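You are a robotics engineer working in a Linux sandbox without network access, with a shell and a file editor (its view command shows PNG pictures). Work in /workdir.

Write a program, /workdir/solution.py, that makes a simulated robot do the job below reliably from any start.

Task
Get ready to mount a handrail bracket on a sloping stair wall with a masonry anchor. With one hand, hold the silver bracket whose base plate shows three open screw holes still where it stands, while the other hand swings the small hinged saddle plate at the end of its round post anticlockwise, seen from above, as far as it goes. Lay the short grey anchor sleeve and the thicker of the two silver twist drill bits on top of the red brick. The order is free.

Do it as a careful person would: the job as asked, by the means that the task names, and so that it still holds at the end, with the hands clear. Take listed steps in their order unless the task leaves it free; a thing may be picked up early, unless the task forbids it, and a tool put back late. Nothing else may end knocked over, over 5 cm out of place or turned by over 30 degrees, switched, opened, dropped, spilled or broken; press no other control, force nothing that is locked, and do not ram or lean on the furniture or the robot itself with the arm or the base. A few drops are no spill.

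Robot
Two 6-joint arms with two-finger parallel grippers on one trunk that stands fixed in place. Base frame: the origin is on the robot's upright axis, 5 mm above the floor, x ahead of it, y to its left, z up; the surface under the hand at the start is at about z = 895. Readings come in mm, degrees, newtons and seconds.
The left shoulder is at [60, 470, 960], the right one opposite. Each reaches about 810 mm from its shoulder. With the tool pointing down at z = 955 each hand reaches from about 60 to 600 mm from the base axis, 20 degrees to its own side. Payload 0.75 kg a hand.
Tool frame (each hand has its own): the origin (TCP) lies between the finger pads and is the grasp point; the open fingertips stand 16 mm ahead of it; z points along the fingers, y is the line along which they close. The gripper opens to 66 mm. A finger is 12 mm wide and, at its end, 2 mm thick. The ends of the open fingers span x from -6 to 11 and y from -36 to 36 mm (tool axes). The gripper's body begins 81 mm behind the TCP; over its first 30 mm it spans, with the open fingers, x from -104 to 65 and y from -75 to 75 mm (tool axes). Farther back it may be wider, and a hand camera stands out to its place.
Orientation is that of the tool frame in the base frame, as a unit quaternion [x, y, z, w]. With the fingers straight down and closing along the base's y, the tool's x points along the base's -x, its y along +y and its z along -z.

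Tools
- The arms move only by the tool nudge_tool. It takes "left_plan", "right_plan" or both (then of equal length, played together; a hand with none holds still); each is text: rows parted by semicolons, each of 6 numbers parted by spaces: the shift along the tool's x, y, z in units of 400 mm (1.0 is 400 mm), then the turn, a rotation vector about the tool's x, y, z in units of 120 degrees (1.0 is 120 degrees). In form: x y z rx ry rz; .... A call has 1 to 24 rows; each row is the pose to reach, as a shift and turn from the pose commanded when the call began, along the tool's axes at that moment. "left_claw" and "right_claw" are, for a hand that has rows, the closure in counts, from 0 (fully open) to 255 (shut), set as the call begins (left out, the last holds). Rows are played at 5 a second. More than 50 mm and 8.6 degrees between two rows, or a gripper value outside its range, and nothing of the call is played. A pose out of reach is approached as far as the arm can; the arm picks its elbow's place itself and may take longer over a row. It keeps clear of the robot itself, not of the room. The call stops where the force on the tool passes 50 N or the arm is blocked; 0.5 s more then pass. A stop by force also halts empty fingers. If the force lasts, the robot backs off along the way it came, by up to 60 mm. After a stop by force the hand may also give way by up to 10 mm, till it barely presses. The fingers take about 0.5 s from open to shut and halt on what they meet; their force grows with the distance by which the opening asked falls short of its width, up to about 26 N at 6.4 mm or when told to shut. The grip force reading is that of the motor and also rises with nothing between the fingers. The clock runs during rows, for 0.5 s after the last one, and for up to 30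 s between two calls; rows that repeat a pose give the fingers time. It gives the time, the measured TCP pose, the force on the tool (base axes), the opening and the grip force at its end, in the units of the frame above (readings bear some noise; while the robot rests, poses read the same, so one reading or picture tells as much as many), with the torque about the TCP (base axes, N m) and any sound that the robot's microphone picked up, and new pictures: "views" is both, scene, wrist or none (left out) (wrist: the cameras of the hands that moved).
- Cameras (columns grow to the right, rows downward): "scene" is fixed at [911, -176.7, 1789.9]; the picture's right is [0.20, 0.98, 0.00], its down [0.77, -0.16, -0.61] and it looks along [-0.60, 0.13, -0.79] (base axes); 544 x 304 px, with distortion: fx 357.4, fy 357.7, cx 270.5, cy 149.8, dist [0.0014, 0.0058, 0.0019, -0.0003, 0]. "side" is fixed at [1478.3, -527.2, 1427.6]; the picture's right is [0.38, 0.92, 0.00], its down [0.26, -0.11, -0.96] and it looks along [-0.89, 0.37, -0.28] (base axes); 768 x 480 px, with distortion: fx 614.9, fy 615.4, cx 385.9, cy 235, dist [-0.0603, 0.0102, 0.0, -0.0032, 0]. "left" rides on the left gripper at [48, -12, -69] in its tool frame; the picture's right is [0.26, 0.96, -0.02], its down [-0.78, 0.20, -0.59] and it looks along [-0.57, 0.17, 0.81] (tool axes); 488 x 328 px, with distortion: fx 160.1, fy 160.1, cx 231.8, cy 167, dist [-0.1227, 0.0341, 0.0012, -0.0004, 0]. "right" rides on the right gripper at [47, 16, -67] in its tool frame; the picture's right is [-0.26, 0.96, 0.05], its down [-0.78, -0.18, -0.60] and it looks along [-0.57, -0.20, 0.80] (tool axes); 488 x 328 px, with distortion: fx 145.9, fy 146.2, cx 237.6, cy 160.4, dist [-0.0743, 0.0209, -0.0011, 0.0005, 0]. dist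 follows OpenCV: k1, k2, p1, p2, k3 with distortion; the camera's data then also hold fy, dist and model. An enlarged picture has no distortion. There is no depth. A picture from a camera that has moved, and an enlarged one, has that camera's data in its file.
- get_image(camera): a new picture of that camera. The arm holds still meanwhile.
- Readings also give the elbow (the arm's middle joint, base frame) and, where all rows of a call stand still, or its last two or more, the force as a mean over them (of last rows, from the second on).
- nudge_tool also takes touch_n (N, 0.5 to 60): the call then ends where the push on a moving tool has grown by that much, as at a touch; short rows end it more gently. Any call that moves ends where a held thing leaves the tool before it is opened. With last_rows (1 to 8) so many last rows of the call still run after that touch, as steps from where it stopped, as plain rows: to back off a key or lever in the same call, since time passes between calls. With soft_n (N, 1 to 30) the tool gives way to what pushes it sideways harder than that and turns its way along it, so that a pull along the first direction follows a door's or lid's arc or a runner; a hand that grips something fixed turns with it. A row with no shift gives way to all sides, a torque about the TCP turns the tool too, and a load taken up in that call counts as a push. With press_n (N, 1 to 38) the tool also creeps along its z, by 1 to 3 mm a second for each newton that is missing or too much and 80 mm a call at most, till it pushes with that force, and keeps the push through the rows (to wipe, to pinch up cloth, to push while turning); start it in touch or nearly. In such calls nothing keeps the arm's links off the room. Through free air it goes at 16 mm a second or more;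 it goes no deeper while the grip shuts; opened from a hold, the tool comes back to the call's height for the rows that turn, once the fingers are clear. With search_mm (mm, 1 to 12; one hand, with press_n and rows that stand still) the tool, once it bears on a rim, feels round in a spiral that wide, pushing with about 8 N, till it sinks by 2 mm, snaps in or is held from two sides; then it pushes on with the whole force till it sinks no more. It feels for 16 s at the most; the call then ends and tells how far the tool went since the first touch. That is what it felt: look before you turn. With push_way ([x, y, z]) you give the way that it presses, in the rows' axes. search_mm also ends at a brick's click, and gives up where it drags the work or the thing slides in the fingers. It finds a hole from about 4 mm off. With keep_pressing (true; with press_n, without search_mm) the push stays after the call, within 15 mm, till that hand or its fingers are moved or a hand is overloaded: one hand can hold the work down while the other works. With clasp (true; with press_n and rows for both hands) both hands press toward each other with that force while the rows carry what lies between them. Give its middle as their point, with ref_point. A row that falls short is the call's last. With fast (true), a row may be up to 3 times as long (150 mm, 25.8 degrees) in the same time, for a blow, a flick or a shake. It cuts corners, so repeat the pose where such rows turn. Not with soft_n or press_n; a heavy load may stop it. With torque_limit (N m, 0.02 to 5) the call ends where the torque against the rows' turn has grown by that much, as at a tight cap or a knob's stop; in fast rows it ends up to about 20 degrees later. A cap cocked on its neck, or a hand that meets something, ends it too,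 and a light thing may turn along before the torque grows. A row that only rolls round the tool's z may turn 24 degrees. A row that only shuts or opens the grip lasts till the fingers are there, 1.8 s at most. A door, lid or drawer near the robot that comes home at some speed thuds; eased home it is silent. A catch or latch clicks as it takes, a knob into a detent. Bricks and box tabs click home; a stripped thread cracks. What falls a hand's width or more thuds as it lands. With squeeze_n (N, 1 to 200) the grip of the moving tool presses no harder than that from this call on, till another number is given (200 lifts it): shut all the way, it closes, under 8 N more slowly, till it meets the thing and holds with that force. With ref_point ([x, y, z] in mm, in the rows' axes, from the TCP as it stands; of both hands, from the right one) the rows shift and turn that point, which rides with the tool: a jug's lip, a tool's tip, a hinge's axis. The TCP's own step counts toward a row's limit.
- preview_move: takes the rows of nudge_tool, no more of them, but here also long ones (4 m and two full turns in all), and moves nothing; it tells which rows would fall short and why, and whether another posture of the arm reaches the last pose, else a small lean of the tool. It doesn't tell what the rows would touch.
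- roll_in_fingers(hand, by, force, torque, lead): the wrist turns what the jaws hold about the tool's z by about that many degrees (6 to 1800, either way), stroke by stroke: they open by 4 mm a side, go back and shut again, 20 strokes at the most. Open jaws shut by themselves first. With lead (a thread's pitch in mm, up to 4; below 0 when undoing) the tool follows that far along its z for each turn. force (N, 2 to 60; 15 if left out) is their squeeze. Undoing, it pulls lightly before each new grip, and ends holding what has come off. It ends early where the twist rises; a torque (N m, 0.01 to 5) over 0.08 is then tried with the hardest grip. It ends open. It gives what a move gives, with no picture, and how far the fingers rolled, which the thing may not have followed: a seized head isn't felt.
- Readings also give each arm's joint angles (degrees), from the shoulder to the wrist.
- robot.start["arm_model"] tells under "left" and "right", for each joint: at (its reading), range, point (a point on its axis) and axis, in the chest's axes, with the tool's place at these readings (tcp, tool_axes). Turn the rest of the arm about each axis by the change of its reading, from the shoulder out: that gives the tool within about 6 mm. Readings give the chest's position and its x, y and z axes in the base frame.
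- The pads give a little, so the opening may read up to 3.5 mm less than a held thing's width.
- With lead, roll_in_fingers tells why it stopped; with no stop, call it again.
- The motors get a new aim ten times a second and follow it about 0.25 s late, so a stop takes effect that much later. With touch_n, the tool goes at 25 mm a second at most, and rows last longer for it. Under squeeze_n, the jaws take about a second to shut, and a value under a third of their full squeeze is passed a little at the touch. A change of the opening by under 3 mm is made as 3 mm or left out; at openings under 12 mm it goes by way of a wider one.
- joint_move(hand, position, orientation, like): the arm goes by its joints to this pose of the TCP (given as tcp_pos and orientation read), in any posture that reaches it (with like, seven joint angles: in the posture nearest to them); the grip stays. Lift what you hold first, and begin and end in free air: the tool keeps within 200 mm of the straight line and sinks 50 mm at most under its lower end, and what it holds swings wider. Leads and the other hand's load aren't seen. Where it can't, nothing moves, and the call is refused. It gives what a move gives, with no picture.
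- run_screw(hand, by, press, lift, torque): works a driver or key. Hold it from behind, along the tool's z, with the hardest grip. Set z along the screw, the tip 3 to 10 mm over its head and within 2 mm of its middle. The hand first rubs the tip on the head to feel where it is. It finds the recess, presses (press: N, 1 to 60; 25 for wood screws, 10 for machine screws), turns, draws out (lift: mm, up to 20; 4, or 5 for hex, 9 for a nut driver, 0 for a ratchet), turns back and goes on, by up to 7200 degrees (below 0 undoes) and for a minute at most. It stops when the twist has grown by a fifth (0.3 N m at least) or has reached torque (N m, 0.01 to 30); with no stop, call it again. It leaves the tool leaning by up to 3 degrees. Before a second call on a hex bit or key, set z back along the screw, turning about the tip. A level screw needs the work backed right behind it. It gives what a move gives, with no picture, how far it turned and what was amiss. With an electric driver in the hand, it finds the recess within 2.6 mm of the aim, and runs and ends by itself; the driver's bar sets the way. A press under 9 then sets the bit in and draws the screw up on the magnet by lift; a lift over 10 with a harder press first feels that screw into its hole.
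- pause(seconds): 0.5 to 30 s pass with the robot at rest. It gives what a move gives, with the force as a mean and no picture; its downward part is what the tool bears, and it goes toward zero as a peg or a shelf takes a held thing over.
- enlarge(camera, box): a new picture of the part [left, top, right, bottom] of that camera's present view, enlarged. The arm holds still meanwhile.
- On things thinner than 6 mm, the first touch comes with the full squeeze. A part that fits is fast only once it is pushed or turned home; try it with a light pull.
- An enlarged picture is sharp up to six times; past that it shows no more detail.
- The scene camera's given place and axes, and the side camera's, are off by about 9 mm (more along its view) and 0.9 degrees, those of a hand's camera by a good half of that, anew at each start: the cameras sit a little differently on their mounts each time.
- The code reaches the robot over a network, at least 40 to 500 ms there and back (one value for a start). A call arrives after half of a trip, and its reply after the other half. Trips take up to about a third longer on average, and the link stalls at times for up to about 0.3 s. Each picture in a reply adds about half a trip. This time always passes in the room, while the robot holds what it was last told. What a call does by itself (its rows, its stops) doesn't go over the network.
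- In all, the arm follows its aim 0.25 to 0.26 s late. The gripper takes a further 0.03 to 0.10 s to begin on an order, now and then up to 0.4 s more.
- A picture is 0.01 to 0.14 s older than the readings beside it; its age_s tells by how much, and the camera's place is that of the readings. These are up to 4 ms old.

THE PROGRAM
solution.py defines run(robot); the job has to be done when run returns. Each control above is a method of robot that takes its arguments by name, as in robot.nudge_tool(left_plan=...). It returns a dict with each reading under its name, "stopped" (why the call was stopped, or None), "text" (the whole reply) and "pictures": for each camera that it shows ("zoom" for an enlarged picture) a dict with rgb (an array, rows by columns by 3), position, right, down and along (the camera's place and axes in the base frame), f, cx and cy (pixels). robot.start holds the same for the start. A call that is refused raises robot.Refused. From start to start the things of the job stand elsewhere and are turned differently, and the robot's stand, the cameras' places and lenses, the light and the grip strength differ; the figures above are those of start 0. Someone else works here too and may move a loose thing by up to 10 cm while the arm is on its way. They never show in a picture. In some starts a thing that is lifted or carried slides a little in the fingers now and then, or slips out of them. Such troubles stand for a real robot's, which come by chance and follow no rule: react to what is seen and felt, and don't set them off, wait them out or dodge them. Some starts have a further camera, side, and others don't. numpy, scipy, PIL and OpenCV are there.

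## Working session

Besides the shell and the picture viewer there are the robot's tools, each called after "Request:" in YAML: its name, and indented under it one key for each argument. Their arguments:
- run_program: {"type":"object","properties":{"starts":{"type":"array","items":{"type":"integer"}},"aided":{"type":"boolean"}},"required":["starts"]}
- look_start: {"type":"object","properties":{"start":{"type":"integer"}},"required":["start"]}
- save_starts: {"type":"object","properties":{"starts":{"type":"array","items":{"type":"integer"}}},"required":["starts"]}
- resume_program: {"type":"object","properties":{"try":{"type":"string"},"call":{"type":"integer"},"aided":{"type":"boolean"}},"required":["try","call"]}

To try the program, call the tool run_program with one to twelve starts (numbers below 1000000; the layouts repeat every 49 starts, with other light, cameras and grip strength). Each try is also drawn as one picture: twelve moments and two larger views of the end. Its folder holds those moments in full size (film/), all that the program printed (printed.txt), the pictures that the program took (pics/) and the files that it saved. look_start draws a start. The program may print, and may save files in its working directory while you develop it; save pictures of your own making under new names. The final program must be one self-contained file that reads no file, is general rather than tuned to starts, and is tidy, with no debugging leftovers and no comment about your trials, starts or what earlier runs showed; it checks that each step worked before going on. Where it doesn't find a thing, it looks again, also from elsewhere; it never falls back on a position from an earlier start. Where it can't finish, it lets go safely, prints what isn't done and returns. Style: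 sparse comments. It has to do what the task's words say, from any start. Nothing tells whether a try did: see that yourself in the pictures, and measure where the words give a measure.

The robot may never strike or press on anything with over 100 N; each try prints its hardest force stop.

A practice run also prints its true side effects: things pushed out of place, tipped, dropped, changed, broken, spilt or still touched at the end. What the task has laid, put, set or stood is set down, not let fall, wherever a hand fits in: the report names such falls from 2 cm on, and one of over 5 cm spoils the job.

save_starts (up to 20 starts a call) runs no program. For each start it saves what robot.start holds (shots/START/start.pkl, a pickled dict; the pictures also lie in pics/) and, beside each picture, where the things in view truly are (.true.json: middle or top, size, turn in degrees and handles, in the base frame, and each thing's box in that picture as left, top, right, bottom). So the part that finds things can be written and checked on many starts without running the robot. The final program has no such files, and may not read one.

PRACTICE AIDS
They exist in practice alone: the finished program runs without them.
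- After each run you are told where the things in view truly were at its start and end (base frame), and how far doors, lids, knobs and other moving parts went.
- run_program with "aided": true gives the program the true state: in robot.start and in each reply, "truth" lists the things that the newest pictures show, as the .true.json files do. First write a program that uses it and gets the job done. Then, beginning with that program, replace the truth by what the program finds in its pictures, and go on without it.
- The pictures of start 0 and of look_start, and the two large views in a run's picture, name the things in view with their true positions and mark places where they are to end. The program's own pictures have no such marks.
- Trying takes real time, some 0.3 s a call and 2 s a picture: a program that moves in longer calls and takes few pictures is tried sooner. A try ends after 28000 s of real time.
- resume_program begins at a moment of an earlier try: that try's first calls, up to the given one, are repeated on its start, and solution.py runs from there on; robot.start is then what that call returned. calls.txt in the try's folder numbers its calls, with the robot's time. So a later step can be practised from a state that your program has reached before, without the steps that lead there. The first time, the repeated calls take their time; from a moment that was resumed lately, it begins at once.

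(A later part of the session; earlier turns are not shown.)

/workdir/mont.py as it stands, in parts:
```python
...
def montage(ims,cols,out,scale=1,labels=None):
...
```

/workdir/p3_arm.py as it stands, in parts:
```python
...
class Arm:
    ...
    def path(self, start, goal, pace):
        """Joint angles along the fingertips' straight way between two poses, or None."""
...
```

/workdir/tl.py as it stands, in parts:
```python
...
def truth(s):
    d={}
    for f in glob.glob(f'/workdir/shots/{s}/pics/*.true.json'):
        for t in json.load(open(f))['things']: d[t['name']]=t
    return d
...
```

```bash
cd /workdir && cat p1_geo.py
```

```text
"""Swing the handrail bracket's saddle to its stop, then lay the anchor sleeve and the thick bit on the brick.

Lengths are in mm, angles in degrees. Things are found by fitting their outlines to the edges in a picture.
"""
from copy import copy
from dataclasses import dataclass, replace
from functools import lru_cache
from itertools import product

import cv2
import numpy as np
from scipy.spatial import ConvexHull
from scipy.spatial.transform import Rotation

X, Y, Z = np.eye(3)


class Trouble(Exception):
    pass


class Lost(Trouble):
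    pass


# Geometry

def turn(vector):
    return Rotation.from_rotvec(vector, degrees=True).as_matrix()


def turn_of(matrix):
    return Rotation.from_matrix(matrix).as_rotvec(degrees=True)


def about_z(angle):
    c, s = np.cos(np.radians(angle)), np.sin(np.radians(angle))
    return np.array([[c, -s, 0], [s, c, 0], [0, 0, 1]])


def about_y(angle):
    c, s = np.cos(np.radians(angle)), np.sin(np.radians(angle))
    return np.array([[c, 0, s], [0, 1, 0], [-s, 0, c]])


def heading(v):
    return np.degrees(np.arctan2(v[1], v[0]))


def size(v):
    return float(np.linalg.norm(v))


def unit(v):
    return v / np.maximum(np.linalg.norm(v, axis=-1, keepdims=True), 1e-9)


class Pose:
    def __init__(self, place=(0, 0, 0), axes=np.eye(3)):
        self.place, self.axes = np.array(place, float), axes

    @staticmethod
    def putting(point, place, axes):
        """The pose with these axes that has its own point at place."""
        return Pose(place - axes @ point, axes)

    def __call__(self, points):
        return np.asarray(points) @ self.axes.T + self.place

    def __matmul__(self, other):
        return Pose(self(other.place), self.axes @ other.axes)

    def local(self, points):
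        return (points - self.place) @ self.axes

    def inverse(self):
        return Pose(-self.place @ self.axes, self.axes.T)

    def moved(self, shift):
        return Pose(self.place + shift, self.axes)

    def level(self):
        return Pose(self.place, about_z(heading(self.axes[:, 0])))


class Solid:
    """The convex hull of some corners."""

    def __init__(self, corners):
        self.corners = np.array(corners, float)
        hull = ConvexHull(self.corners)
        self.planes = np.unique(hull.equations.round(5), axis=0)
        blends = np.array([b for b in product(range(5), repeat=3) if sum(b) == 4]) / 4
        self.skin = np.unique((blends @ self.corners[hull.simplices]).reshape(-1, 3).round(1), axis=0)

    def heights(self, points):
        return points @ self.planes[:, :3].T + self.planes[:, 3]

    def gap(self, points):
        return self.heights(points).max(-1).min()

    def hides(self, points, eye, margin=0.0):
        start = self.heights(points) - margin
        rise = self.heights(eye) - margin - start
        crossing = -start / np.where(rise == 0, 1e-9, rise)
        entry = np.where(rise < 0, crossing, 0).max(-1)
        leave = np.where(rise >= 0, crossing, 1).min(-1)
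        return np.maximum(entry, 0) < np.minimum(leave, 1)


def box(xs, ys, zs):
    return Solid(list(product(xs, ys, zs)))


def line(a, b, count):
    a, b = np.array(a, float), np.array(b, float)
    return a + np.outer((np.arange(count) + 0.5) / count, b - a), np.tile(unit(b - a), (count, 1))


def arc(centre, first, second, angles):
    c, s = np.cos(np.radians(angles))[:, None], np.sin(np.radians(angles))[:, None]
    return centre + c * first + s * second, unit(c * second - s * first)


def join(curves):
    """Points, tangents and part names of (name, curve) pairs."""
    return (np.vstack([c[0] for _, c in curves]), np.vstack([c[1] for _, c in curves]),
            np.concatenate([[name] * len(c[0]) for name, c in curves]))


def cylinder_outline(centre, length, radius, eye, count):
    """The outline of a cylinder that lies along x."""
    across = (eye - centre) * [0, 1, 1]
    front = unit(across)
    flank = np.cross(front, X)
    ahead = min(radius / max(size(across), 1e-6), 0.9)
    curves = []
    for s in (-1, 1):
        rim = centre + radius * (ahead * front + s * np.sqrt(1 - ahead ** 2) * flank)
        curves.append(('side', line(rim - (length / 2 - 1) * X, rim + (length / 2 - 1) * X, count)))
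    for s in (-1, 1):
        facing = s * (eye - centre)[0] > length / 2
        bulge = -front if facing else front
        curves.append(('end', arc(centre + s * length / 2 * X, 0.9 * radius * bulge, 0.9 * radius * flank,
                                  np.linspace(-45, 45, 4))))
    return curves


# The hand, in its tool frame

FULL_OPENING = 66.0
TIP = np.array([3.2, 0, 16])
LENS = np.array([49, 0, -67])
DOWN = np.diag([1.0, -1, -1])
HAND_BODY = [box((-38, 38), (-76, 76), (-118, -81)), box((-45, 45), (-45, 45), (-235, -118)),
             box((-112, -38), (-30, 30), (-155, -81)), box((30, 68), (-32, 32), (-105, -55))]


@lru_cache(maxsize=None)
def fingers(opening):
    sections = [(16, (-1.8, 8.2), (0, 1.2)), (-36, (-20, 19), (4.5, 24)), (-81, (-20, 19), (4.5, 24))]
    return [Solid([(x, s * (opening / 2 + y), z) for z, xs, ys in sections for x in xs for y in ys])
            for s in (-1, 1)]


def hand_solids(opening):
    return fingers(round(opening)) + HAND_BODY


def skin_of(solids):
    return np.vstack([solid.skin for solid in solids])


def clearance(pose, solids, other_pose, others):
    theirs = pose.local(other_pose(skin_of(others)))
    ours = other_pose.local(pose(skin_of(solids)))
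    return min([solid.gap(theirs) for solid in solids] + [other.gap(ours) for other in others])
```

```bash
cd /workdir && cat p2_see.py
```

```text
# Pictures

class View:
    def __init__(self, picture, shift=0.0, blockers=()):
        self.rgb = picture['rgb'].astype(np.float32)
        self.eye = np.array(picture['position']) + shift
        self.axes = np.column_stack([picture['right'], picture['down'], picture['along']])
        self.focal = picture['f']
        self.centre = np.array([picture['cx'], picture['cy']])
        self.bend = picture.get('dist', [0, 0])[:2]
        self.shape = np.array(self.rgb.shape[1::-1])
        self.blockers = list(blockers)
        grey = self.rgb.mean(2)
        self.paint(grey * 200 / max(np.percentile(grey, 90), 40))

    def paint(self, grey):
        self.grey = cv2.GaussianBlur(grey.astype(np.float32), (0, 0), 0.8)
        self.slope = np.dstack([cv2.Sobel(self.grey, -1, 1, 0), cv2.Sobel(self.grey, -1, 0, 1)]) / 8
        self.fields = {}

    def repainted(self, grey):
        other = copy(self)
        other.paint(grey)
        return other

    def project(self, points):
        local = (points - self.eye) @ self.axes
        flat = local[..., :2] / np.maximum(local[..., 2:], 1.0)
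        if any(self.bend):
            r2 = np.minimum((flat ** 2).sum(-1, keepdims=True), 4)
            flat = flat * (1 + self.bend[0] * r2 + self.bend[1] * r2 ** 2)
        return flat * self.focal + self.centre

    def scale(self, point):
        return self.focal / max((point - self.eye) @ self.axes[:, 2], 30)

    def normals(self, points, tangents):
        along = unit(self.project(points + 0.1 * tangents) - self.project(points))
        return along[:, ::-1] * [-1, 1]

    def shows(self, points):
        pixels = self.project(points)
        shown = ((pixels > 1) & (pixels < self.shape - 2)).all(-1)
        for pose, solids, margin in self.blockers:
            local, eye = pose.local(points), pose.local(self.eye)
            for solid in solids:
                shown &= ~solid.hides(local, eye, margin)
        return shown

    def field(self, blur):
        """Edge directions as doubled angles, of length near 1 where an edge is clear."""
        step = max(round(3 * np.log2(blur)), -1)
        if step not in self.fields:
            blur = 2 ** (step / 3)
            gx, gy = cv2.split(self.slope)
            a, b, energy = (cv2.GaussianBlur(m, (0, 0), blur) for m in (gx * gx - gy * gy, 2 * gx * gy, gx * gx + gy * gy))
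            self.fields[step] = np.dstack([a, b]) / (energy + 9 / max(blur, 1) ** 0.5)[..., None]
        return self.fields[step]

    def agreement(self, points, tangents, shifts, blur):
        """How well an edge runs along each outline point, for each shift of the outline: -1 to 1."""
        nx, ny = self.normals(points, tangents).T
        seen = sample(self.field(blur * self.scale(points.mean(0))), self.project(points + shifts[:, None]))
        return seen[..., 0] * (nx * nx - ny * ny) + seen[..., 1] * 2 * nx * ny

    def snap(self, points, tangents, reach):
        """The nearest strong edge across each outline point: pixels, normals and weights."""
        reach = max(reach * self.scale(points.mean(0)), 2)
        pixels, normals = self.project(points), self.normals(points, tangents)
        steps = np.linspace(-reach, reach, 41)
        slope = sample(self.slope, pixels[:, None] + normals[:, None] * steps[:, None])
        across = np.abs((slope * normals[:, None]).sum(-1))
        strength = np.maximum(3 * across - 2 * np.linalg.norm(slope, axis=-1), 0)
        peaks = np.zeros_like(strength)
        peaks[:, 1:-1] = strength[:, 1:-1] * (across[:, 1:-1] >= np.maximum(across[:, 2:], across[:, :-2]))
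        best = (np.sqrt(peaks) * np.exp(-0.6 * (steps / reach) ** 2)).argmax(1)
        weights = np.clip(peaks[np.arange(len(best)), best] / 4 - 0.25, 0, 1)
        return pixels + normals * steps[best, None], normals, weights


def sample(image, pixels):
    pixels = np.clip(pixels, -10, 10000).astype(np.float32)
    return cv2.remap(image, pixels, None, cv2.INTER_LINEAR, borderMode=cv2.BORDER_CONSTANT)


@dataclass
class Sighting:
    pose: Pose
    angle: float = 0.0
    score: float = 0.0


class Shape:
    """A thing whose outline can be found in a view. Its origin is on the surface under its middle."""
    name = ''
    middle = np.zeros(3)
    radius = 0.0
    solids = ()
    symmetry = 360
    grain = 3.0
    tries = 4
    least_score = 0.5

    def outline(self, eye, angle):
        raise NotImplementedError

    def bent(self, points, parts, angle):
        return points

    def likeness(self, view, sighting, agreement, parts):
        return agreement.mean()

    def shown_outline(self, view, sighting):
        points, tangents, parts = self.outline(sighting.pose.local(view.eye), sighting.angle)
        shown = view.shows(sighting.pose(points))
        return points[shown], tangents[shown], parts[shown], shown.mean()

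    def proposals(self, view, guess, reach, swing, rises):
        cells = int(np.ceil(reach * 5 / size(guess.pose.place - view.eye)))
        half = reach / cells
        ticks = np.linspace(-half, half, int(2 * half / self.grain) + 2)
        shifts = np.array(list(product(ticks, ticks, rises)))
        swing = min(swing, self.symmetry / 2)
        yaws = np.linspace(-swing, swing, 2 * int(np.radians(swing) * self.radius / self.grain / 1.6 + 0.5) + 1)
        found = []
        centres = (2 * np.arange(cells) + 1) * half - reach
        for dx, dy, yaw in product(centres, centres, yaws):
            pose = Pose(guess.pose.place + [dx, dy, 0], about_z(yaw) @ guess.pose.axes)
            scores = self.rough_scores(view, replace(guess, pose=pose), shifts)
            found.append(replace(guess, pose=pose.moved(shifts[scores.argmax()]), score=scores.max()))
        kept = []
        ends = np.array([X, -X]) * self.radius
        for one in sorted(found, key=lambda s: -s.score):
            if all(size(one.pose(ends) - other.pose(ends)) > 4 * self.grain for other in kept):
                kept.append(one)
            if len(kept) == self.tries * min(cells, 3):
                break
        return kept

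    def rough_scores(self, view, sighting, shifts):
        pose = sighting.pose
        points, tangents, _ = self.outline(pose.local(view.eye), sighting.angle)
        return view.agreement(pose(points[::2]), tangents[::2] @ pose.axes.T, shifts, 0.45 * self.grain).mean(1)

    def refine(self, view, sighting, prior, spread):
        """Gauss-Newton fit of pose and angle; spread tells how far each may be from the prior."""
        for reach in np.array([2, 1.3, 0.8, 0.5, 0.4]) * self.grain:
            points, tangents, parts, _ = self.shown_outline(view, sighting)
            if len(points) < 16:
                return replace(sighting, score=0.0)
            pose = sighting.pose
            scale = view.scale(pose(self.middle))
            pixels, normals, weights = view.snap(pose(points), tangents @ pose.axes.T, reach)
            noise = (0.3 * scale + 0.4) * np.sqrt(len(points) / 30)
            offset = np.r_[pose(self.middle) - prior.pose(self.middle), turn_of(pose.axes @ prior.pose.axes.T),
                           sighting.angle - prior.angle]

            def changed(x):
                return Pose.putting(self.middle, pose(self.middle) + x[:3], turn(x[3:6]) @ pose.axes)

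            def misses(x):
                return ((view.project(changed(x)(self.bent(points, parts, x[6]))) - pixels) * normals).sum(1)

            x = np.zeros(7)
            miss = misses(x)
            slopes = np.column_stack([misses(d) - miss for d in 0.1 * np.eye(7)]) / 0.1
            firm = 1 / np.square(spread)
            for _ in range(6):
                trust = weights / (1 + ((miss + slopes @ x) / max(0.3 * reach * scale, 0.7)) ** 2) / noise ** 2
                x = -np.linalg.solve((slopes.T * trust) @ slopes + np.diag(firm), slopes.T @ (trust * miss) + firm * offset)
            sighting = Sighting(changed(x), sighting.angle + x[6])
        return self.judged(view, sighting)

    def judged(self, view, sighting):
        points, tangents, parts, share = self.shown_outline(view, sighting)
        if len(points) < 16:
            return replace(sighting, score=0.0)
        pose = sighting.pose
        agreement = view.agreement(pose(points), tangents @ pose.axes.T, np.zeros((1, 3)), 0.15 * self.grain)[0]
        return replace(sighting, score=self.likeness(view, sighting, agreement, parts) * min(1, share / 0.5))

    def find(self, view, guess, reach, swing, height, tilt):
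        """The best sighting within reach and swing of the guess, given the doubt in its height and tilt."""
        rises = (0,) if height < 6 else (-height, 0, height)
        spread = np.array([200, 200, height, tilt, tilt, 400, 30])
        fits = [self.refine(view, one, replace(one, pose=one.pose.moved((guess.pose.place - one.pose.place) * Z)), spread)
                for one in self.proposals(view, guess, reach, swing, rises)]
        return max(fits, key=lambda s: s.score)


class Fingertips(Shape):
    name = 'fingertips'
    middle = TIP
    radius = 45
    grain = 1.2

    def outline(self, eye, angle):
        curves = []
        for s in (-1, 1):
            edges = [((7.2, 0, 16), (-0.8, 0, 16), 8), ((-2.15, 0.09, 15), (-9.5, 2, -6), 14),
                     ((8.4, 1.45, 15), (11.8, 8.95, -2), 14)]
            for a, b, count in edges:
                a, b = ((np.array(p) + Y * FULL_OPENING / 2) * [1, s, 1] for p in (a, b))
                curves.append(('finger', line(a, b, count)))
        return join(curves)

    def lens_error(self, view, tool):
        """How far the hand's camera is from its stated place, in tool axes, or None."""
        across, along = np.arange(-14, 14.1, 1.0), np.arange(-30, 30.1, 2.0)
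        shifts = np.array(list(product(across, across, along))) @ view.axes.T
        guess = Sighting(tool.moved(shifts[self.rough_scores(view, Sighting(tool), shifts).argmax()]))
        seen = self.refine(view, guess, guess, np.array([50, 50, 50, 0.01, 0.01, 0.01, 1]))
        return -tool.local(seen.pose.place) if seen.score > self.least_score else None


class Bracket(Shape):
    """x runs along the post to the saddle; the angle is the saddle's, anticlockwise."""
    name = 'bracket'
    middle = np.array([10.0, 0, 40])
    radius = 70
    pivot = np.array([61.0, 0, 66])
    stop = 40.0
    post = Solid([(x, 8 * np.cos(a), 66 + 8 * np.sin(a)) for x in (-18, 55) for a in np.arange(12) * np.pi / 6])
    upright = box((-17, 6), (-6, 6), (6, 60))
    plate = box((-55, 20.3), (-23.6, 23.6), (0, 6.4))
    hinge = box((55, 65), (-5, 5), (60, 72))
    solids = [post, upright, plate, box((55, 78), (-17, 17), (51, 81))]

    def saddle(self, angle):
        return Pose(self.pivot, about_z(angle))

    def bent(self, points, parts, angle):
        return np.where((parts == 'saddle')[:, None], self.saddle(angle)(points - self.pivot), points)

    def outline(self, eye, angle):
        curves = cylinder_outline(np.array([18.5, 0, 66]), 73, 8, eye, 20)
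        for s in (-1, 1):
            z = 6.4 * (s * eye[1] < 23.6)
            curves.append(('plate', line((-50, s * 23.6, z), (15.3, s * 23.6, z), 16)))
        for x, far in ((-55, eye[0] > -55), (20.3, eye[0] < 20.3)):
            curves.append(('plate', line((x, -18.6, 6.4 * far), (x, 18.6, 6.4 * far), 12)))
        for x, y in ((7.7, 16.2), (7.7, -16.2), (-43.3, 0)):
            curves.append(('hole', arc(np.array([x, y, 6.4]), 6.1 * X, 6.1 * Y, np.arange(0, 360, 36))))
        saddle = self.saddle(angle)
        for s in (-1, 1):
            for points, tangents in (line((9.5, -12.5, s * 14.8), (9.5, 12.5, s * 14.8), 12),
                                     arc(np.array([24, s * 13.3, 0]), -20.7 * X, 20.7 * Z, np.linspace(-40, 40, 8))):
                curves.append(('saddle', (saddle(points), tangents @ saddle.axes.T)))
        points, tangents, parts = join(curves)
        lifted = points + 3 * unit(eye - points)
        hidden = np.any([solid.hides(lifted, eye, -0.7) for solid in (self.post, self.upright, self.hinge)], axis=0)
        ray = saddle.local(lifted[:, None] + unit(eye - points)[:, None] * np.arange(0, 130, 1.5)[:, None])
        on_sheet = np.abs(np.hypot(ray[..., 0] - 24, ray[..., 2]) - 20.7) < 1
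        hidden |= (on_sheet & (np.abs(ray[..., 1]) < 12.5) & (ray[..., 0] < 9)).any(1)
        return points[~hidden], tangents[~hidden], parts[~hidden]

    def likeness(self, view, sighting, agreement, parts):
        holes = agreement[parts == 'hole']
        covered = len(holes) >= 10 and holes.mean() < 0.25
        return agreement.mean() * (0.5 if covered else 1)


class Brick(Shape):
    name = 'brick'
    height = 65.0
    middle = np.array([0, 0, 40.0])
    radius = 125
    solids = [box((-107, 107), (-51, 51), (0, height))]
    symmetry = 180
    grain = 6.0

    def outline(self, eye, angle):
        half = np.array([107, 51, self.height / 2])
        centre = half * Z
        curves = []
        for k, a, b in product(range(3), (-1, 1), (-1, 1)):
            along, first, second = np.roll(np.eye(3), -k, 0) * [[1], [a], [b]]
            facing = [(eye - centre - n * half) @ n > 0 for n in (first, second)]
            if facing[0] != facing[1]:
                middle, reach = centre + (first + second) * half, along * (half - 4)
                curves.append(('edge', line(middle - reach, middle + reach, int(half[k] / 3.5))))
        return join(curves)

    @staticmethod
    def redness(view):
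        """The view with brick red turned white and all else black."""
        bright = view.grey >= np.percentile(view.grey, 85)
        r, g, b = cv2.split(cv2.GaussianBlur(view.rgb, (0, 0), 1) / np.median(view.rgb[bright], axis=0))
        red = np.clip(((r - np.maximum(g, b)) / (r + 0.08) - 0.14) / 0.14, 0, 1)
        return view.repainted(red * 200)

    def rough_scores(self, view, sighting, shifts):
        points = sighting.pose(self.outline(sighting.pose.local(view.eye), 0)[0][::2])
        inner = points + 0.15 * (points.mean(0) - points)
        filled = sample(view.grey, view.project(inner + shifts[:, None])).mean(1) / 200
        return super().rough_scores(view, sighting, shifts) + 0.5 * filled

    def likeness(self, view, sighting, agreement, parts):
        top = sighting.pose(list(product(np.linspace(-95, 95, 12), np.linspace(-40, 40, 6), [self.height])))
        top = top[view.shows(top)]
        if len(top) < 10:
            return 0.0
        return agreement.mean() * min(1, sample(view.grey, view.project(top)[None]).mean() / 170)

    def find(self, view, *args):
        return super().find(self.redness(view), *args)


class Rod(Shape):
    """A round metal thing that lies along x."""
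    symmetry = 180
    grain = 1.6

    def __init__(self, name, length, width):
        self.name, self.length, self.width = name, length, width
        self.middle, self.radius = Z * width / 2, length / 2

    def outline(self, eye, angle):
        return join(cylinder_outline(self.middle, self.length, self.width / 2, eye, int(8 + self.length / 5)))


FINGERTIPS, BRACKET, BRICK = Fingertips(), Bracket(), Brick()
SLEEVE, BIT = Rod('anchor sleeve', 38, 9.3), Rod('thick drill bit', 102, 8)
```

```bash
cd /workdir && cat p3_arm.py && cat tl.py mont.py
```

```text
# The robot

class Linkage:
    """Waist, shoulder, elbow and a spherical wrist, for either arm in the right arm's signs."""
    used = [0, 1, 3, 4, 5, 6]
    straightest = 34

    def __init__(self, start, side):
        model = start['arm_model'][side]
        mirror = np.sign(model['axis'][0][2])
        self.signs = np.array([mirror, 1, 1, mirror, 1, mirror])
        self.low, self.high = np.sort(np.array(model['range'])[self.used] * self.signs[:, None], axis=1).T
        self.low[2] = self.straightest
        at = np.array(model['at'])[self.used] * self.signs
        shoulder, elbow, wrist = (np.array(model['point'][i]) for i in (1, 3, 5))
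        self.shoulder = shoulder + start['chest position']
        self.upper, self.fore, self.hand = size(elbow - shoulder), size(wrist - elbow), size(model['tcp'] - wrist)
        self.crank = heading((about_z(-at[0]) @ (elbow - shoulder))[[2, 0]]) - at[1]

    def forward(self, q):
        waist = about_z(q[0])
        fore = waist @ about_y(q[1] + q[2])
        axes = fore @ about_z(q[3]) @ about_y(q[4]) @ about_z(q[5])
        elbow = self.shoulder + self.upper * (waist @ about_y(q[1] + self.crank))[:, 2]
        return Pose(elbow + self.fore * fore[:, 2] + self.hand * axes[:, 2], axes)

    def inverse(self, pose):
        wrist = pose(-self.hand * Z) - self.shoulder
        cosine = (wrist @ wrist - self.upper ** 2 - self.fore ** 2) / (2 * self.upper * self.fore)
        if abs(cosine) >= 1:
            return None
        bend = np.arccos(cosine)
        upper = heading([wrist[2], size(wrist[:2])]) - heading([self.upper + self.fore * cosine, self.fore * np.sin(bend)])
        q = [heading(wrist), upper - self.crank, np.degrees(bend) + self.crank]
        m = (about_z(q[0]) @ about_y(q[1] + q[2])).T @ pose.axes
        q = np.array(q + [heading(m[:2, 2]), heading([m[2, 2], size(m[:2, 2])]), heading([-m[2, 0], m[2, 1]])])
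        return q if ((q >= self.low) & (q <= self.high)).all() else None

    def strain(self, pose):
        """A cost that grows towards the joints' ends and the straight wrist; infinite out of reach."""
        q = self.inverse(pose)
        if q is None:
            return np.inf
        room = np.r_[np.minimum(q - self.low, self.high - q) - 5, q[4] - 15, (115 - abs(q[3])) / 2]
        return np.inf if room.min() < 0 else float((np.maximum(1 - room / 18, 0) ** 2).sum())

    def jacobian(self, q, point):
        here = self.forward(q)
        steps = [self.forward(q + d) for d in 0.01 * np.eye(6)]
        return np.column_stack([np.r_[s(point) - here(point), turn_of(s.axes @ here.axes.T)] for s in steps]) / 0.01


class Arm:
    # How far a joint's aim must swing over before the joint follows a reversal.
    play = np.array([0.25, 1.5, 0.45, 0.15, 0.3, 0.15])

    def __init__(self, cell, side):
        self.cell, self.side = cell, side
        self.linkage = Linkage(cell.robot.start, side)
        picture = cell.robot.start['pictures'][side]
        self.camera = View(picture)
        self.mount = self.pose.inverse() @ Pose(self.camera.eye, self.camera.axes)
        self.lens_error = None
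        self.reset_aim()

    def reading(self, name):
        return self.cell.readings[f'{self.side}_{name}']

    @property
    def pose(self):
        return Pose(self.reading('tcp_pos'), Rotation.from_quat(self.reading('orientation')).as_matrix())

    @property
    def joints(self):
        return np.array(self.reading('joint angles'))[self.linkage.used] * self.linkage.signs

    @property
    def opening(self):
        return self.reading('gripper_width')

    def reset_aim(self):
        self.aim, self.way = self.joints, np.zeros(6)

    def send(self, aims, **options):
        for first in range(0, len(aims), 24):
            chunk = aims[first:first + 24]
            origin = self.linkage.forward(self.aim).inverse()
            steps = [origin @ self.linkage.forward(q) for q in chunk]
            plan = ';'.join(' '.join(f'{v:.6f}' for v in np.r_[s.place / 400, turn_of(s.axes) / 120]) for s in steps)
            reply = self.cell.robot.nudge_tool(**{f'{self.side}_plan': plan}, **options)
            self.cell.readings.update(reply)
            self.aim = chunk[-1]
            if reply['stopped'] or 'out of reach' in reply['text']:
                self.reset_aim()
                raise Trouble(f"the {self.side} arm fell short: {reply['stopped'] or 'out of reach'}")

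    def turn_joints(self, changes):
        """Play a row for each change of the joints, taking up their play where they reverse."""
        aims = [self.aim]
        for change in changes:
            way = np.where(np.abs(change) > 0.05, np.sign(change), self.way)
            aims.append(aims[-1] + change + self.play * (way - self.way) / 2)
            self.way = way
        self.send(aims[1:])

    def path(self, start, goal, pace):
        """Joint angles along the fingertips' straight way between two poses, or None."""
        first, last = self.linkage.inverse(start), self.linkage.inverse(goal)
        if last is None:
            return None
        first = self.joints if first is None else first
        rows = int(max(size(goal(TIP) - start(TIP)) / pace, size((last - first)[3:]) / 5.5)) + 1
        path = [first]
        for share in np.arange(1, rows + 1) / rows:
            axes = self.linkage.forward(first + share * (last - first)).axes
            q = self.linkage.inverse(Pose.putting(TIP, start(TIP) + share * (goal(TIP) - start(TIP)), axes))
            if q is None or np.abs(q - path[-1]).max() > 25:
                return None
            path.append(q)

    def go(self, goal, pace=25.0):
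        path = self.path(self.pose, goal, pace)
        if path is None:
            raise Trouble(f'the {self.side} arm has no way to its goal')
        self.turn_joints(np.vstack([np.diff(path, axis=0), np.zeros(6)]))

    def edge(self, shift, axes, point=TIP):
        """One small step of a point of the hand; the other joints spare the stiff shoulder a reversal."""
        jacobian = self.linkage.jacobian(self.joints, point)
        twist = turn_of(axes @ self.pose.axes.T)
        weights = np.array([1, 1, 1, 0.6, 0.6, 0.6])
        wanted = np.r_[shift, twist * min(1, 3 / max(size(twist), 1e-6))] * weights
        for free in (np.ones(6), np.array([1, 0, 1, 1, 1, 1])):
            j = jacobian * weights[:, None] * free
            change = np.linalg.solve(j.T @ j + 0.03 * np.eye(6), j.T @ wanted)
            if change[1] * self.way[1] >= 0 or abs(change[1]) > 1.2:
                break
        self.turn_joints([change])

    def settle(self, goal, point=TIP, tolerance=1.2, rounds=5):
        for _ in range(rounds):
            miss = goal(point) - self.pose(point)
            twist = size(turn_of(goal.axes @ self.pose.axes.T))
            if size(miss) < tolerance and twist < 2:
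                return
            if size(miss) > 12 or twist > 4:
                self.go(goal, 12)
            else:
                self.edge(0.85 * miss, goal.axes, point)

    def grip(self, opening, rows=2, **options):
        claw = int(round(255 * (1 - opening / FULL_OPENING)))
        self.send([self.aim] * rows, **{f'{self.side}_claw': claw}, **options)


class Cell:
    """The robot with its latest readings and its cameras."""

    def __init__(self, robot):
        self.robot = robot
        self.readings = dict(robot.start)
        self.arms = [Arm(self, side) for side in ('left', 'right')]
        self.fixed = {name: View(picture) for name, picture in robot.start['pictures'].items() if name in ('scene', 'side')}
        self.shifts = {name: np.zeros(3) for name in self.fixed}

    def other(self, arm):
        return self.arms[arm is self.arms[0]]

    def enlarged(self, name, whole, points):
        """An enlarged picture of these points, or None if the camera doesn't face them."""
        pixels = whole.project(points)
        low, high = np.maximum(pixels.min(0), 0), np.minimum(pixels.max(0), whole.shape)
        if (high - low).min() < 16:
            return None
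        return self.robot.enlarge(camera=name, box=[int(v) for v in (*low, *high)])['pictures']['zoom']

    def fixed_view(self, name, points):
        picture = self.enlarged(name, self.fixed[name], points - self.shifts[name])
        blockers = [(arm.pose, hand_solids(arm.opening), 5) for arm in self.arms]
        return picture and View(picture, self.shifts[name], blockers)

    def hand_view(self, arm, points):
        whole, lens = copy(arm.camera), arm.pose @ arm.mount
        known = arm.lens_error is not None
        shift = arm.pose.axes @ arm.lens_error if known else 0.0
        whole.eye, whole.axes = lens.place + shift, lens.axes
        picture = self.enlarged(arm.side, whole, points)
        other = self.other(arm)
        blockers = [(arm.pose, fingers(round(arm.opening)), 1.0), (other.pose, hand_solids(other.opening), 4)]
        return picture and View(picture, shift, blockers if known else ())


def around(centre, radius, height=0.0):
    """Points on a level ring, and on its copies above and below."""
    ring = arc(centre, radius * X, radius * Y, np.arange(0, 360, 30))[0]
    return np.vstack([ring - height * Z, ring + height * Z])


import json,glob,pickle,numpy as np
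def truth(s):
    d={}
    for f in glob.glob(f'/workdir/shots/{s}/pics/*.true.json'):
        for t in json.load(open(f))['things']: d[t['name']]=t
    return d
def start(s): return pickle.load(open(f'/workdir/shots/{s}/start.pkl','rb'))
import sys,cv2,numpy as np
def montage(ims,cols,out,scale=1,labels=None):
    ims=[cv2.imread(i) if isinstance(i,str) else i for i in ims]
    ims=[cv2.resize(i,None,fx=scale,fy=scale,interpolation=cv2.INTER_AREA if scale<1 else cv2.INTER_CUBIC) for i in ims]
    h=max(i.shape[0] for i in ims); w=max(i.shape[1] for i in ims)
    rows=-(-len(ims)//cols); M=np.zeros((rows*h,cols*w,3),np.uint8)
    for k,i in enumerate(ims):
        if i.ndim==2: i=cv2.cvtColor(i,cv2.COLOR_GRAY2BGR)
        M[k//cols*h:k//cols*h+i.shape[0],k%cols*w:k%cols*w+i.shape[1]]=i
        if labels: cv2.putText(M,str(labels[k]),(k%cols*w+3,k//cols*h+14),0,.45,(255,0,255),1)
    cv2.imwrite(out,M)
if __name__=='__main__':
    fs=sys.argv[3:]
    montage(fs,int(sys.argv[1]),'/workdir/v/a.png',float(sys.argv[2]),[f.split('/')[1].split('_')[-1][5:]+':'+f.split('/')[-1][:-4] for f in fs])
```

View /workdir/start0/pics/000_scene.png

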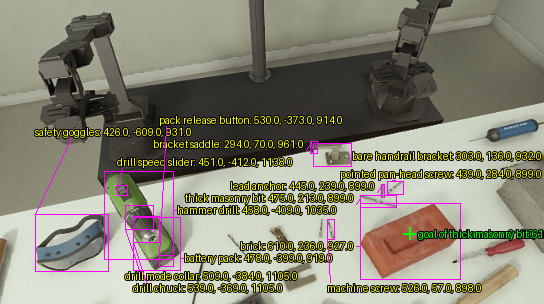

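```bash
cd /workdir && ls runs runs/* | head -80 && cat solution.py && python3 -c "
from tl import *
import json
t=truth(0)
for k,v in t.items(): print(json.dumps(v))
"
```

```text
runs:
003_start1
003_start8
004_start0
005_start1
005_start16
005_start5
006_start2

runs/003_start1:
calls.txt
film
film.png
pics
printed.txt
solution.py

runs/003_start8:
calls.txt
film
film.png
pics
printed.txt
solution.py

runs/004_start0:
calls.txt
film
film.png
log.pkl
pics
printed.txt
solution.py

runs/005_start1:
calls.txt
film
film.png
log.pkl
pics
printed.txt
solution.py

runs/005_start16:
calls.txt
film
film.png
log.pkl
pics
printed.txt
solution.py

runs/005_start5:
calls.txt
film
film.png
log.pkl
pics
printed.txt
solution.py

runs/006_start2:
calls.txt
film
film.png
log.pkl
pics
printed.txt
solution.py
import numpy as np
from scipy.spatial.transform import Rotation


def turn(vector):
    return Rotation.from_rotvec(vector, degrees=True).as_matrix()


def turn_of(matrix):
    return Rotation.from_matrix(matrix).as_rotvec(degrees=True)


def about_z(angle):
    c, s = np.cos(np.radians(angle)), np.sin(np.radians(angle))
    return np.array([[c, -s, 0], [s, c, 0], [0, 0, 1]])


def about_y(angle):
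    c, s = np.cos(np.radians(angle)), np.sin(np.radians(angle))
    return np.array([[c, 0, s], [0, 1, 0], [-s, 0, c]])


def heading(v):
    return np.degrees(np.arctan2(v[1], v[0]))


class Linkage:
    """Waist, shoulder, elbow and a spherical wrist; both arms in the right arm's signs."""

    def __init__(self, start, side):
        model = start['arm_model'][side]
        used = [0, 1, 3, 4, 5, 6]
        mirror = np.sign(model['axis'][0][2])
        self.used, self.signs = used, np.array([mirror, 1, 1, mirror, 1, mirror])
        self.limits = np.sort(np.array(model['range'])[used] * self.signs[:, None], axis=1)
        at = np.array(model['at'])[used] * self.signs
        shoulder, elbow, wrist = (np.array(model['point'][i]) for i in (1, 3, 5))
        self.shoulder = shoulder + start['chest position']
        self.upper = np.linalg.norm(elbow - shoulder)
        self.fore = np.linalg.norm(wrist - elbow)
        self.hand = np.linalg.norm(model['tcp'] - wrist)
        upper = about_z(-at[0]) @ (elbow - shoulder)
        self.crank = heading(upper[[2, 0]]) - at[1]

    def forward(self, q):
        waist = about_z(q[0])
        fore = waist @ about_y(q[1] + q[2])
        axes = fore @ about_z(q[3]) @ about_y(q[4]) @ about_z(q[5])
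        elbow = self.shoulder + self.upper * (waist @ about_y(q[1] + self.crank))[:, 2]
        return elbow + self.fore * fore[:, 2] + self.hand * axes[:, 2], axes

    def inverse(self, place, axes, near, margin=0.0):
        """Joint angles nearest to near for this pose, or None."""
        wrist = place - self.hand * axes[:, 2] - self.shoulder
        span = np.linalg.norm(wrist)
        cosine = (span ** 2 - self.upper ** 2 - self.fore ** 2) / (2 * self.upper * self.fore)
        if abs(cosine) >= 1:
            return None
        bend = np.arccos(cosine)
        slope = heading([wrist[2], np.hypot(*wrist[:2])])
        upper = slope - heading([self.upper + self.fore * cosine, self.fore * np.sin(bend)])
        arm = [heading(wrist), upper - self.crank, np.degrees(bend) + self.crank]
        m = (about_z(arm[0]) @ about_y(arm[1] + arm[2])).T @ axes
        pitch = np.degrees(np.arccos(np.clip(m[2, 2], -1, 1)))
        options = [np.array(arm + [heading(s * m[:2, 2]), s * pitch, heading([-s * m[2, 0], s * m[2, 1]])])
                   for s in (1, -1)]
        q = min(options, key=lambda o: np.abs(o - near)[3:5].sum())
        inside = (q >= self.limits[:, 0] + margin) & (q <= self.limits[:, 1] - margin)
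        return q if inside.all() else None
import pickle
def run(robot):
    T={t['name']:t for t in robot.start['truth']}
    S=dict(robot.start); log=[]
    z0=T['brick']['foot_top_z'][0]; k=np.array(T['brick']['centre'])
    h='left'
    L=Linkage(robot.start,h)
    def pose(): return np.array(S[h+'_tcp_pos']),Rotation.from_quat(S[h+'_orientation']).as_matrix()
    cmd=list(pose())
    q=L.inverse(*cmd,np.array([0,0,0,0,90,0]))
    def go(q1,tag,hold=0,**kw):
        nonlocal q
        p1,R1=L.forward(q1)
        n=int(max(1,np.ceil(np.linalg.norm(p1-cmd[0])/25),np.ceil(np.linalg.norm(q1-q)/5)))
        rows=[L.forward(q+(q1-q)*min(1,(i+1)/n)) for i in range(n+hold)]
        while rows:
            part,rows=rows[:24],rows[24:]
            r=robot.nudge_tool(**{h+'_plan':';'.join(' '.join('%.6f'%v for v in np.r_[cmd[1].T@(p-cmd[0])/400,turn_of(cmd[1].T@R)/120]) for p,R in part)},**kw)
            cmd[:]=part[-1]
        S.update(r); q=q1.copy()
        if r['stopped'] or 'short' in r['text']: print(tag,r['stopped'],[l for l in r['text'].split('\n') if 'short' in l])
        log.append((h,tag,q1.copy(),{k:v for k,v in r.items() if k not in('pictures','text','truth')}))
    a=heading(k-L.shoulder)
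    for tag,p,t in(('near',[420,330,z0+70],0),('far',[k[0],k[1],z0+170],25)):
        if t: go(L.inverse(np.array([420,330,z0+170.]),cmd[1],q),'up')
        q0=L.inverse(np.array(p,float),about_z(a)@about_y(180-t),q); go(q0,'to')
        if not t:
            for c in(0,100,170,215,255):
                go(q,'claw%d'%c,hold=2,left_claw=c); robot.enlarge(camera=h,box=[140,80,350,220]); print(c,S[h+'_gripper_width'])
        amp=np.array([.1,.25,.15,.15,.15,.15])
        for s in list(range(1,10))+list(range(10,-10,-1))+list(range(-10,8)): go(q0+s*amp,tag)
    for off in(0,88):
        p=k+about_z(T['brick']['yaw'])[:,0]*off; R=about_z(a)@about_y(155)
        for dz in(50,30,25,20,15,10,5,0,-5,-10,-15,-20,-25,50):
            go(L.inverse(np.array([p[0],p[1],z0+65+dz])-16*R[:,2],R,q),'brick')
            m=pose(); print(off,dz,np.round(m[0]+16*m[1][:,2]-[p[0],p[1],z0+65],1),S[h+'_wrist_force'])
    pickle.dump((dict(robot.start),log),open('log.pkl','wb'))
{"name": "bare handrail bracket", "centre": [303.0, 136.0, 932.0], "size": [48.0, 110.0, 74.0], "yaw": 172.0, "tilt": 0, "foot_top_z": [895.0, 969.0], "box": [72, 15, 190, 82]}
{"name": "bracket saddle", "centre": [294.0, 70.0, 961.0], "handles": [[294.0, 69.0, 961.0]], "moves": "turns", "axis": [0.0, 0.0, 1.0], "pivot": [295.0, 75.0, 961.0], "now": -0.0, "shut_open": [-40.0, 40.0], "box": [36, -11, 77, 35]}
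{"name": "lead anchor", "centre": [445.0, 239.0, 899.0], "size": [10.0, 10.0, 38.0], "yaw": -114.0, "tilt": 89, "foot_top_z": [894.0, 905.0], "box": [193, 130, 206, 144]}
{"name": "brick", "centre": [610.0, 236.0, 927.0], "size": [215.0, 102.0, 65.0], "yaw": 102.0, "tilt": 0, "foot_top_z": [895.0, 960.0], "box": [144, 171, 228, 218]}
{"name": "thick masonry bit", "centre": [475.0, 213.0, 899.0], "size": [8.0, 8.0, 102.0], "yaw": -30.0, "tilt": 90, "foot_top_z": [895.0, 902.0], "box": [177, 137, 204, 161]}
{"name": "drill speed slider", "centre": [451.0, -412.0, 1138.0], "handles": [[451.0, -412.0, 1141.0]], "moves": "slides", "axis": [0.9, 0.44, 0.0], "now": 0.0, "shut_open": [0.0, 12.0]}
{"name": "hammer drill", "centre": [458.0, -409.0, 1035.0], "size": [66.0, 198.0, 145.0], "yaw": 116.0, "tilt": 90, "foot_top_z": [936.0, 1134.0], "handles": [[456.0, -410.0, 1020.0]]}
{"name": "drill direction switch", "centre": [471.0, -402.0, 1075.0], "handles": [[461.0, -380.0, 1075.0]], "moves": "slides", "axis": [-0.44, 0.9, 0.0], "now": -0.0, "shut_open": [-5.0, 5.0]}
{"name": "drill trigger", "centre": [488.0, -394.0, 1057.0], "handles": [[495.0, -391.0, 1056.0]], "moves": "slides", "axis": [-0.9, -0.44, 0.0], "now": -0.0, "shut_open": [0.0, 8.0]}
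{"name": "drill mode collar", "centre": [509.0, -384.0, 1105.0], "handles": [[509.0, -383.0, 1105.0]], "moves": "turns", "axis": [0.9, 0.44, 0.0], "pivot": [509.0, -383.0, 1105.0], "now": 45.0, "shut_open": [0.0, 90.0]}
{"name": "pointed pan-head screw", "centre": [439.0, 284.0, 899.0], "size": [11.0, 11.0, 67.0], "yaw": 27.0, "tilt": 87, "foot_top_z": [892.0, 906.0], "box": [205, 137, 236, 146]}
{"name": "drill chuck", "centre": [539.0, -369.0, 1105.0], "handles": [[537.0, -370.0, 1105.0]], "moves": "turns", "axis": [-0.9, -0.44, 0.0], "pivot": [539.0, -369.0, 1105.0], "now": 0.0, "shut_open": [0.0, 150.0]}
{"name": "safety goggles", "centre": [426.0, -609.0, 931.0], "size": [170.0, 139.0, 74.0], "yaw": 107.0, "tilt": 2, "foot_top_z": [892.0, 970.0]}
{"name": "battery pack", "centre": [478.0, -399.0, 919.0], "size": [74.0, 50.0, 114.0], "yaw": 116.0, "tilt": 90, "foot_top_z": [895.0, 944.0]}
{"name": "pack release button", "centre": [530.0, -373.0, 914.0], "handles": [[534.0, -372.0, 919.0]], "moves": "turns", "axis": [0.44, -0.9, 0.0], "pivot": [529.0, -374.0, 905.0], "now": -0.0, "shut_open": [0.0, 12.0]}
{"name": "machine screw", "centre": [526.0, 57.0, 898.0], "size": [10.0, 10.0, 58.0], "yaw": 85.0, "tilt": 87, "foot_top_z": [892.0, 905.0]}
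```

```bash
cd /workdir && for f in runs/004_start0/pics/*zoom*.png runs/003_start1/pics/*.png; do python3 -c "
import cv2,sys,json
f='$f'; j=json.load(open(f[:-4]+'.json')) if __import__('os').path.exists(f[:-4]+'.json') else {}
print(f,cv2.imread(f).shape,j.get('f'))"; done | head -30; cat runs/003_start1/calls.txt | cut -c1-150 | head -20
python3 -c "
from tl import *
import collections
tall=collections.defaultdict(list); sz=collections.defaultdict(set); names=collections.Counter()
for s in range(39):
    t=truth(s); z0=t['brick']['foot_top_z'][0]
    for k,v in t.items():
        names[k]+=1
        if 'foot_top_z' in v and v['foot_top_z'][1]-z0>50: tall[k].append((s,v['centre'][:2],v['foot_top_z'][1]-z0))
        if k in('lead anchor','thick masonry bit','brick','bare handrail bracket','thin masonry bit'): sz[k].add(tuple(v['size']))
for k,v in tall.items():
    c=np.array([x[1] for x in v]); print(k,len(v),c.min(0),c.max(0),max(x[2] for x in v))
print(dict(sz)); print(names)
"
```

```text
runs/004_start0/pics/002_zoom.png (327, 488, 3) 357.0
runs/004_start0/pics/036_zoom.png (327, 488, 3) 259.9
runs/004_start0/pics/039_zoom.png (327, 488, 3) 259.9
runs/004_start0/pics/041_zoom.png (327, 488, 3) 259.9
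runs/004_start0/pics/044_zoom.png (327, 488, 3) 259.9
runs/004_start0/pics/046_zoom.png (327, 488, 3) 259.9
runs/004_start0/pics/049_zoom.png (327, 488, 3) 259.9
runs/003_start1/pics/000_left.png (328, 488, 3) 152.5
runs/003_start1/pics/000_right.png (328, 488, 3) 159.5
runs/003_start1/pics/000_scene.png (304, 544, 3) 354.6
runs/003_start1/pics/000_side.png (480, 768, 3) 621.1
runs/003_start1/pics/001_zoom.png (307, 544, 3) 1728.6
runs/003_start1/pics/002_zoom.png (307, 544, 3) 1726.4
1 0.1 s enlarge
2 0.4 s enlarge
bare handrail bracket 39 [ 299. -519.] [458. 203.] 74.0
brick 39 [ 583. -375.] [703. 317.] 65.0
hammer drill 27 [ 398. -676.] [ 543. -350.] 240.0
safety goggles 19 [ 341. -688.] [ 524. -548.] 78.0
covered handrail bracket 2 [ 610. -584.] [ 632. -580.] 74.0
mounted handrail bracket 2 [471. 460.] [689. 773.] 341.0
concrete screw 1 [689. 520.] [689. 520.] 248.0
{'bare handrail bracket': {(48.0, 110.0, 74.0)}, 'lead anchor': {(10.0, 10.0, 38.0)}, 'brick': {(215.0, 102.0, 65.0)}, 'thick masonry bit': {(8.0, 8.0, 102.0)}, 'thin masonry bit': {(5.0, 5.0, 102.0)}}
Counter({'bare handrail bracket': 39, 'bracket saddle': 39, 'lead anchor': 39, 'brick': 39, 'thick masonry bit': 39, 'pointed pan-head screw': 38, 'machine screw': 31, 'drill speed slider': 28, 'hammer drill': 27, 'drill mode collar': 25, 'drill chuck': 24, 'drill direction switch': 23, 'drill trigger': 23, 'concrete screw': 20, 'safety goggles': 19, 'battery pack': 19, 'pack release button': 19, 'thin masonry bit': 18, 'bracket cover plate': 12, 'blow-out pump': 4, 'pump plunger': 3, 'covered handrail bracket': 2, 'hole brush': 2, 'left wall bracket saddle': 2, 'mounted handrail bracket': 2, 'brass anchor': 1, 'cross-head driver bit': 1, 'right wall bracket saddle': 1})
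```

```bash
cd /workdir && python3 -c "
from tl import *
for s in range(39):
    t=truth(s)
    for k in t:
        if 'mounted' in k or 'wall' in k or k in('brass anchor','cross-head driver bit'): print(s,k,t[k]['centre'], 'brick',t['brick']['centre'])
"
python3 -c "
from mont import *
montage(['shots/%d/pics/000_side.png'%s for s in (0,6,32,38)],2,'v/a.png',0.9,[0,6,32,38])"; ls shots/0/pics
```

```text
25 brass anchor [670.0, -91.0, 912.0] brick [597.0, 146.0, 936.0]
31 cross-head driver bit [572.0, -355.0, 900.0] brick [645.0, 167.0, 929.0]
32 left wall bracket saddle [469.0, 744.0, 1256.0] brick [603.0, -124.0, 937.0]
32 mounted handrail bracket [471.0, 773.0, 1190.0] brick [603.0, -124.0, 937.0]
38 mounted handrail bracket [689.0, 460.0, 1189.0] brick [606.0, -375.0, 936.0]
38 left wall bracket saddle [409.0, 431.0, 1256.0] brick [606.0, -375.0, 936.0]
38 right wall bracket saddle [689.0, 431.0, 1256.0] brick [606.0, -375.0, 936.0]
000_left.json
000_left.png
000_left.true.json
000_right.json
000_right.png
000_right.true.json
000_scene.json
000_scene.png
000_scene.true.json
000_side.json
000_side.png
000_side.true.json
```

View /workdir/v/a.png

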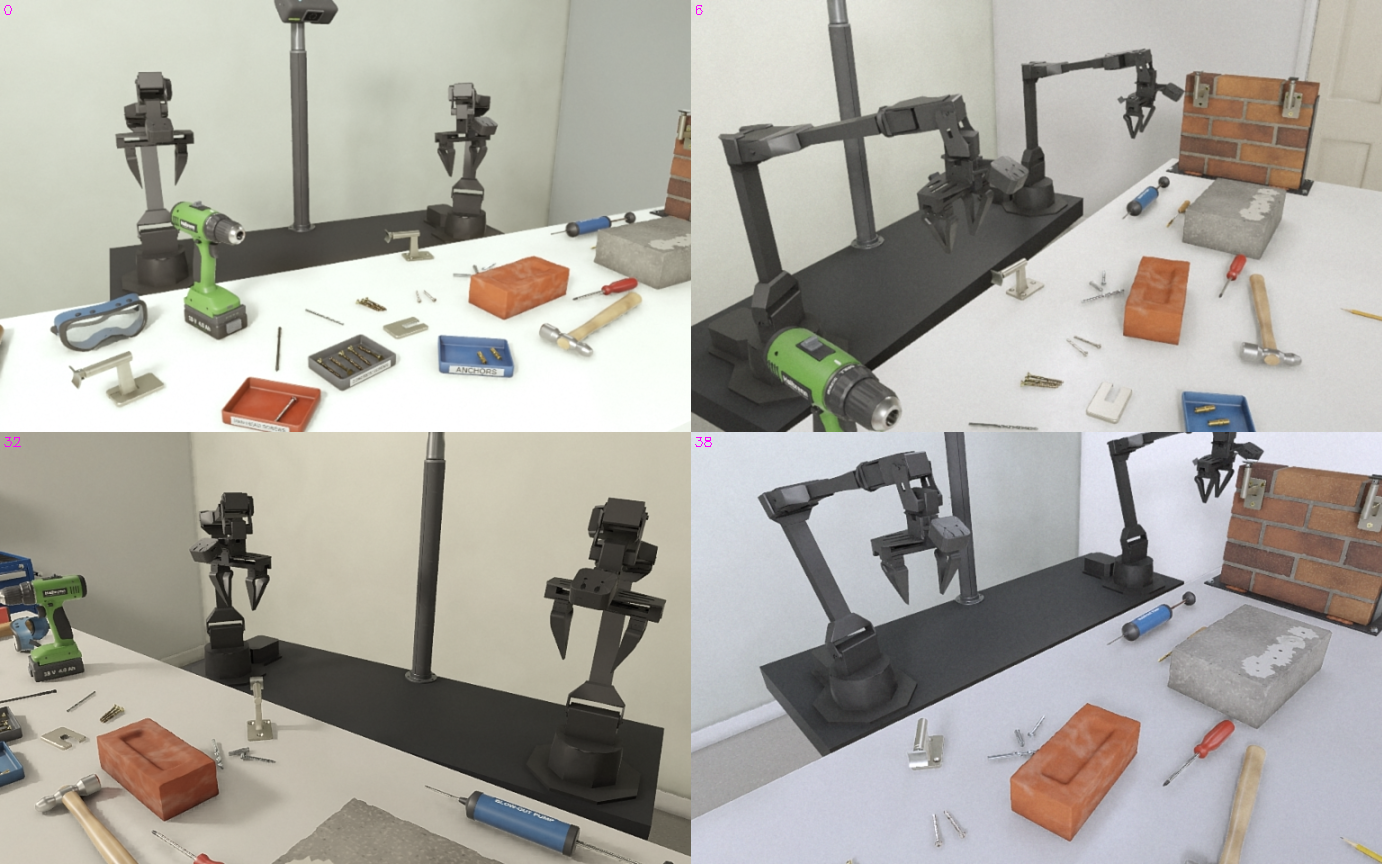

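```bash
cd /workdir && for f in 000_scene 001_zoom 002_zoom; do cat runs/003_start1/pics/$f.json | tr -d ' \n' | cut -c1-600; echo; done; grep -n enlarge runs/003_start1/solution.py; python3 mont.py 2 1 runs/003_start*/pics/00[12]_zoom.png
```

```text
{"position":[1043.1,152.0,1454.3],"right":[-0.0947,0.9955,0.0],"down":[0.5499,0.0523,-0.8336],"along":[-0.8298,-0.079,-0.5524],"f":354.6,"cx":270.1,"cy":157.9,"fy":354.9,"dist":[0.0101,0.0081,-0.0029,-0.0001,0],"model":"radial","age_s":0.108}

{"position":[1043.1,152.0,1454.3],"right":[-0.0947,0.9955,0.0],"down":[0.5499,0.0523,-0.8336],"along":[-0.8298,-0.079,-0.5524],"f":1728.6,"cx":355.2,"cy":38.5,"age_s":0.096}

{"position":[1043.1,152.0,1454.3],"right":[-0.0947,0.9955,0.0],"down":[0.5499,0.0523,-0.8336],"along":[-0.8298,-0.079,-0.5524],"f":1726.4,"cx":155.5,"cy":-161.3,"age_s":0.07}

11:            r=robot.enlarge(camera=cam,box=[int(u[0]-w),int(u[1]-w*.7),int(u[0]+w),int(u[1]+w*.7)])
14:    r=robot.enlarge(camera='left',box=[0,0,488,328]); print(r['pictures']['zoom']['rgb'].shape,r['pictures']['zoom']['f'])
15:    r=robot.enlarge(camera='left',box=[150,70,310,210]); print(r['pictures']['zoom']['rgb'].shape,r['pictures']['zoom']['f'])
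17:    r=robot.enlarge(camera='left',box=[150,70,310,210])
22:            robot.enlarge(camera=cam,box=[int(u[0]-w),int(u[1]-w),int(u[0]+w),int(u[1]+w)])
```

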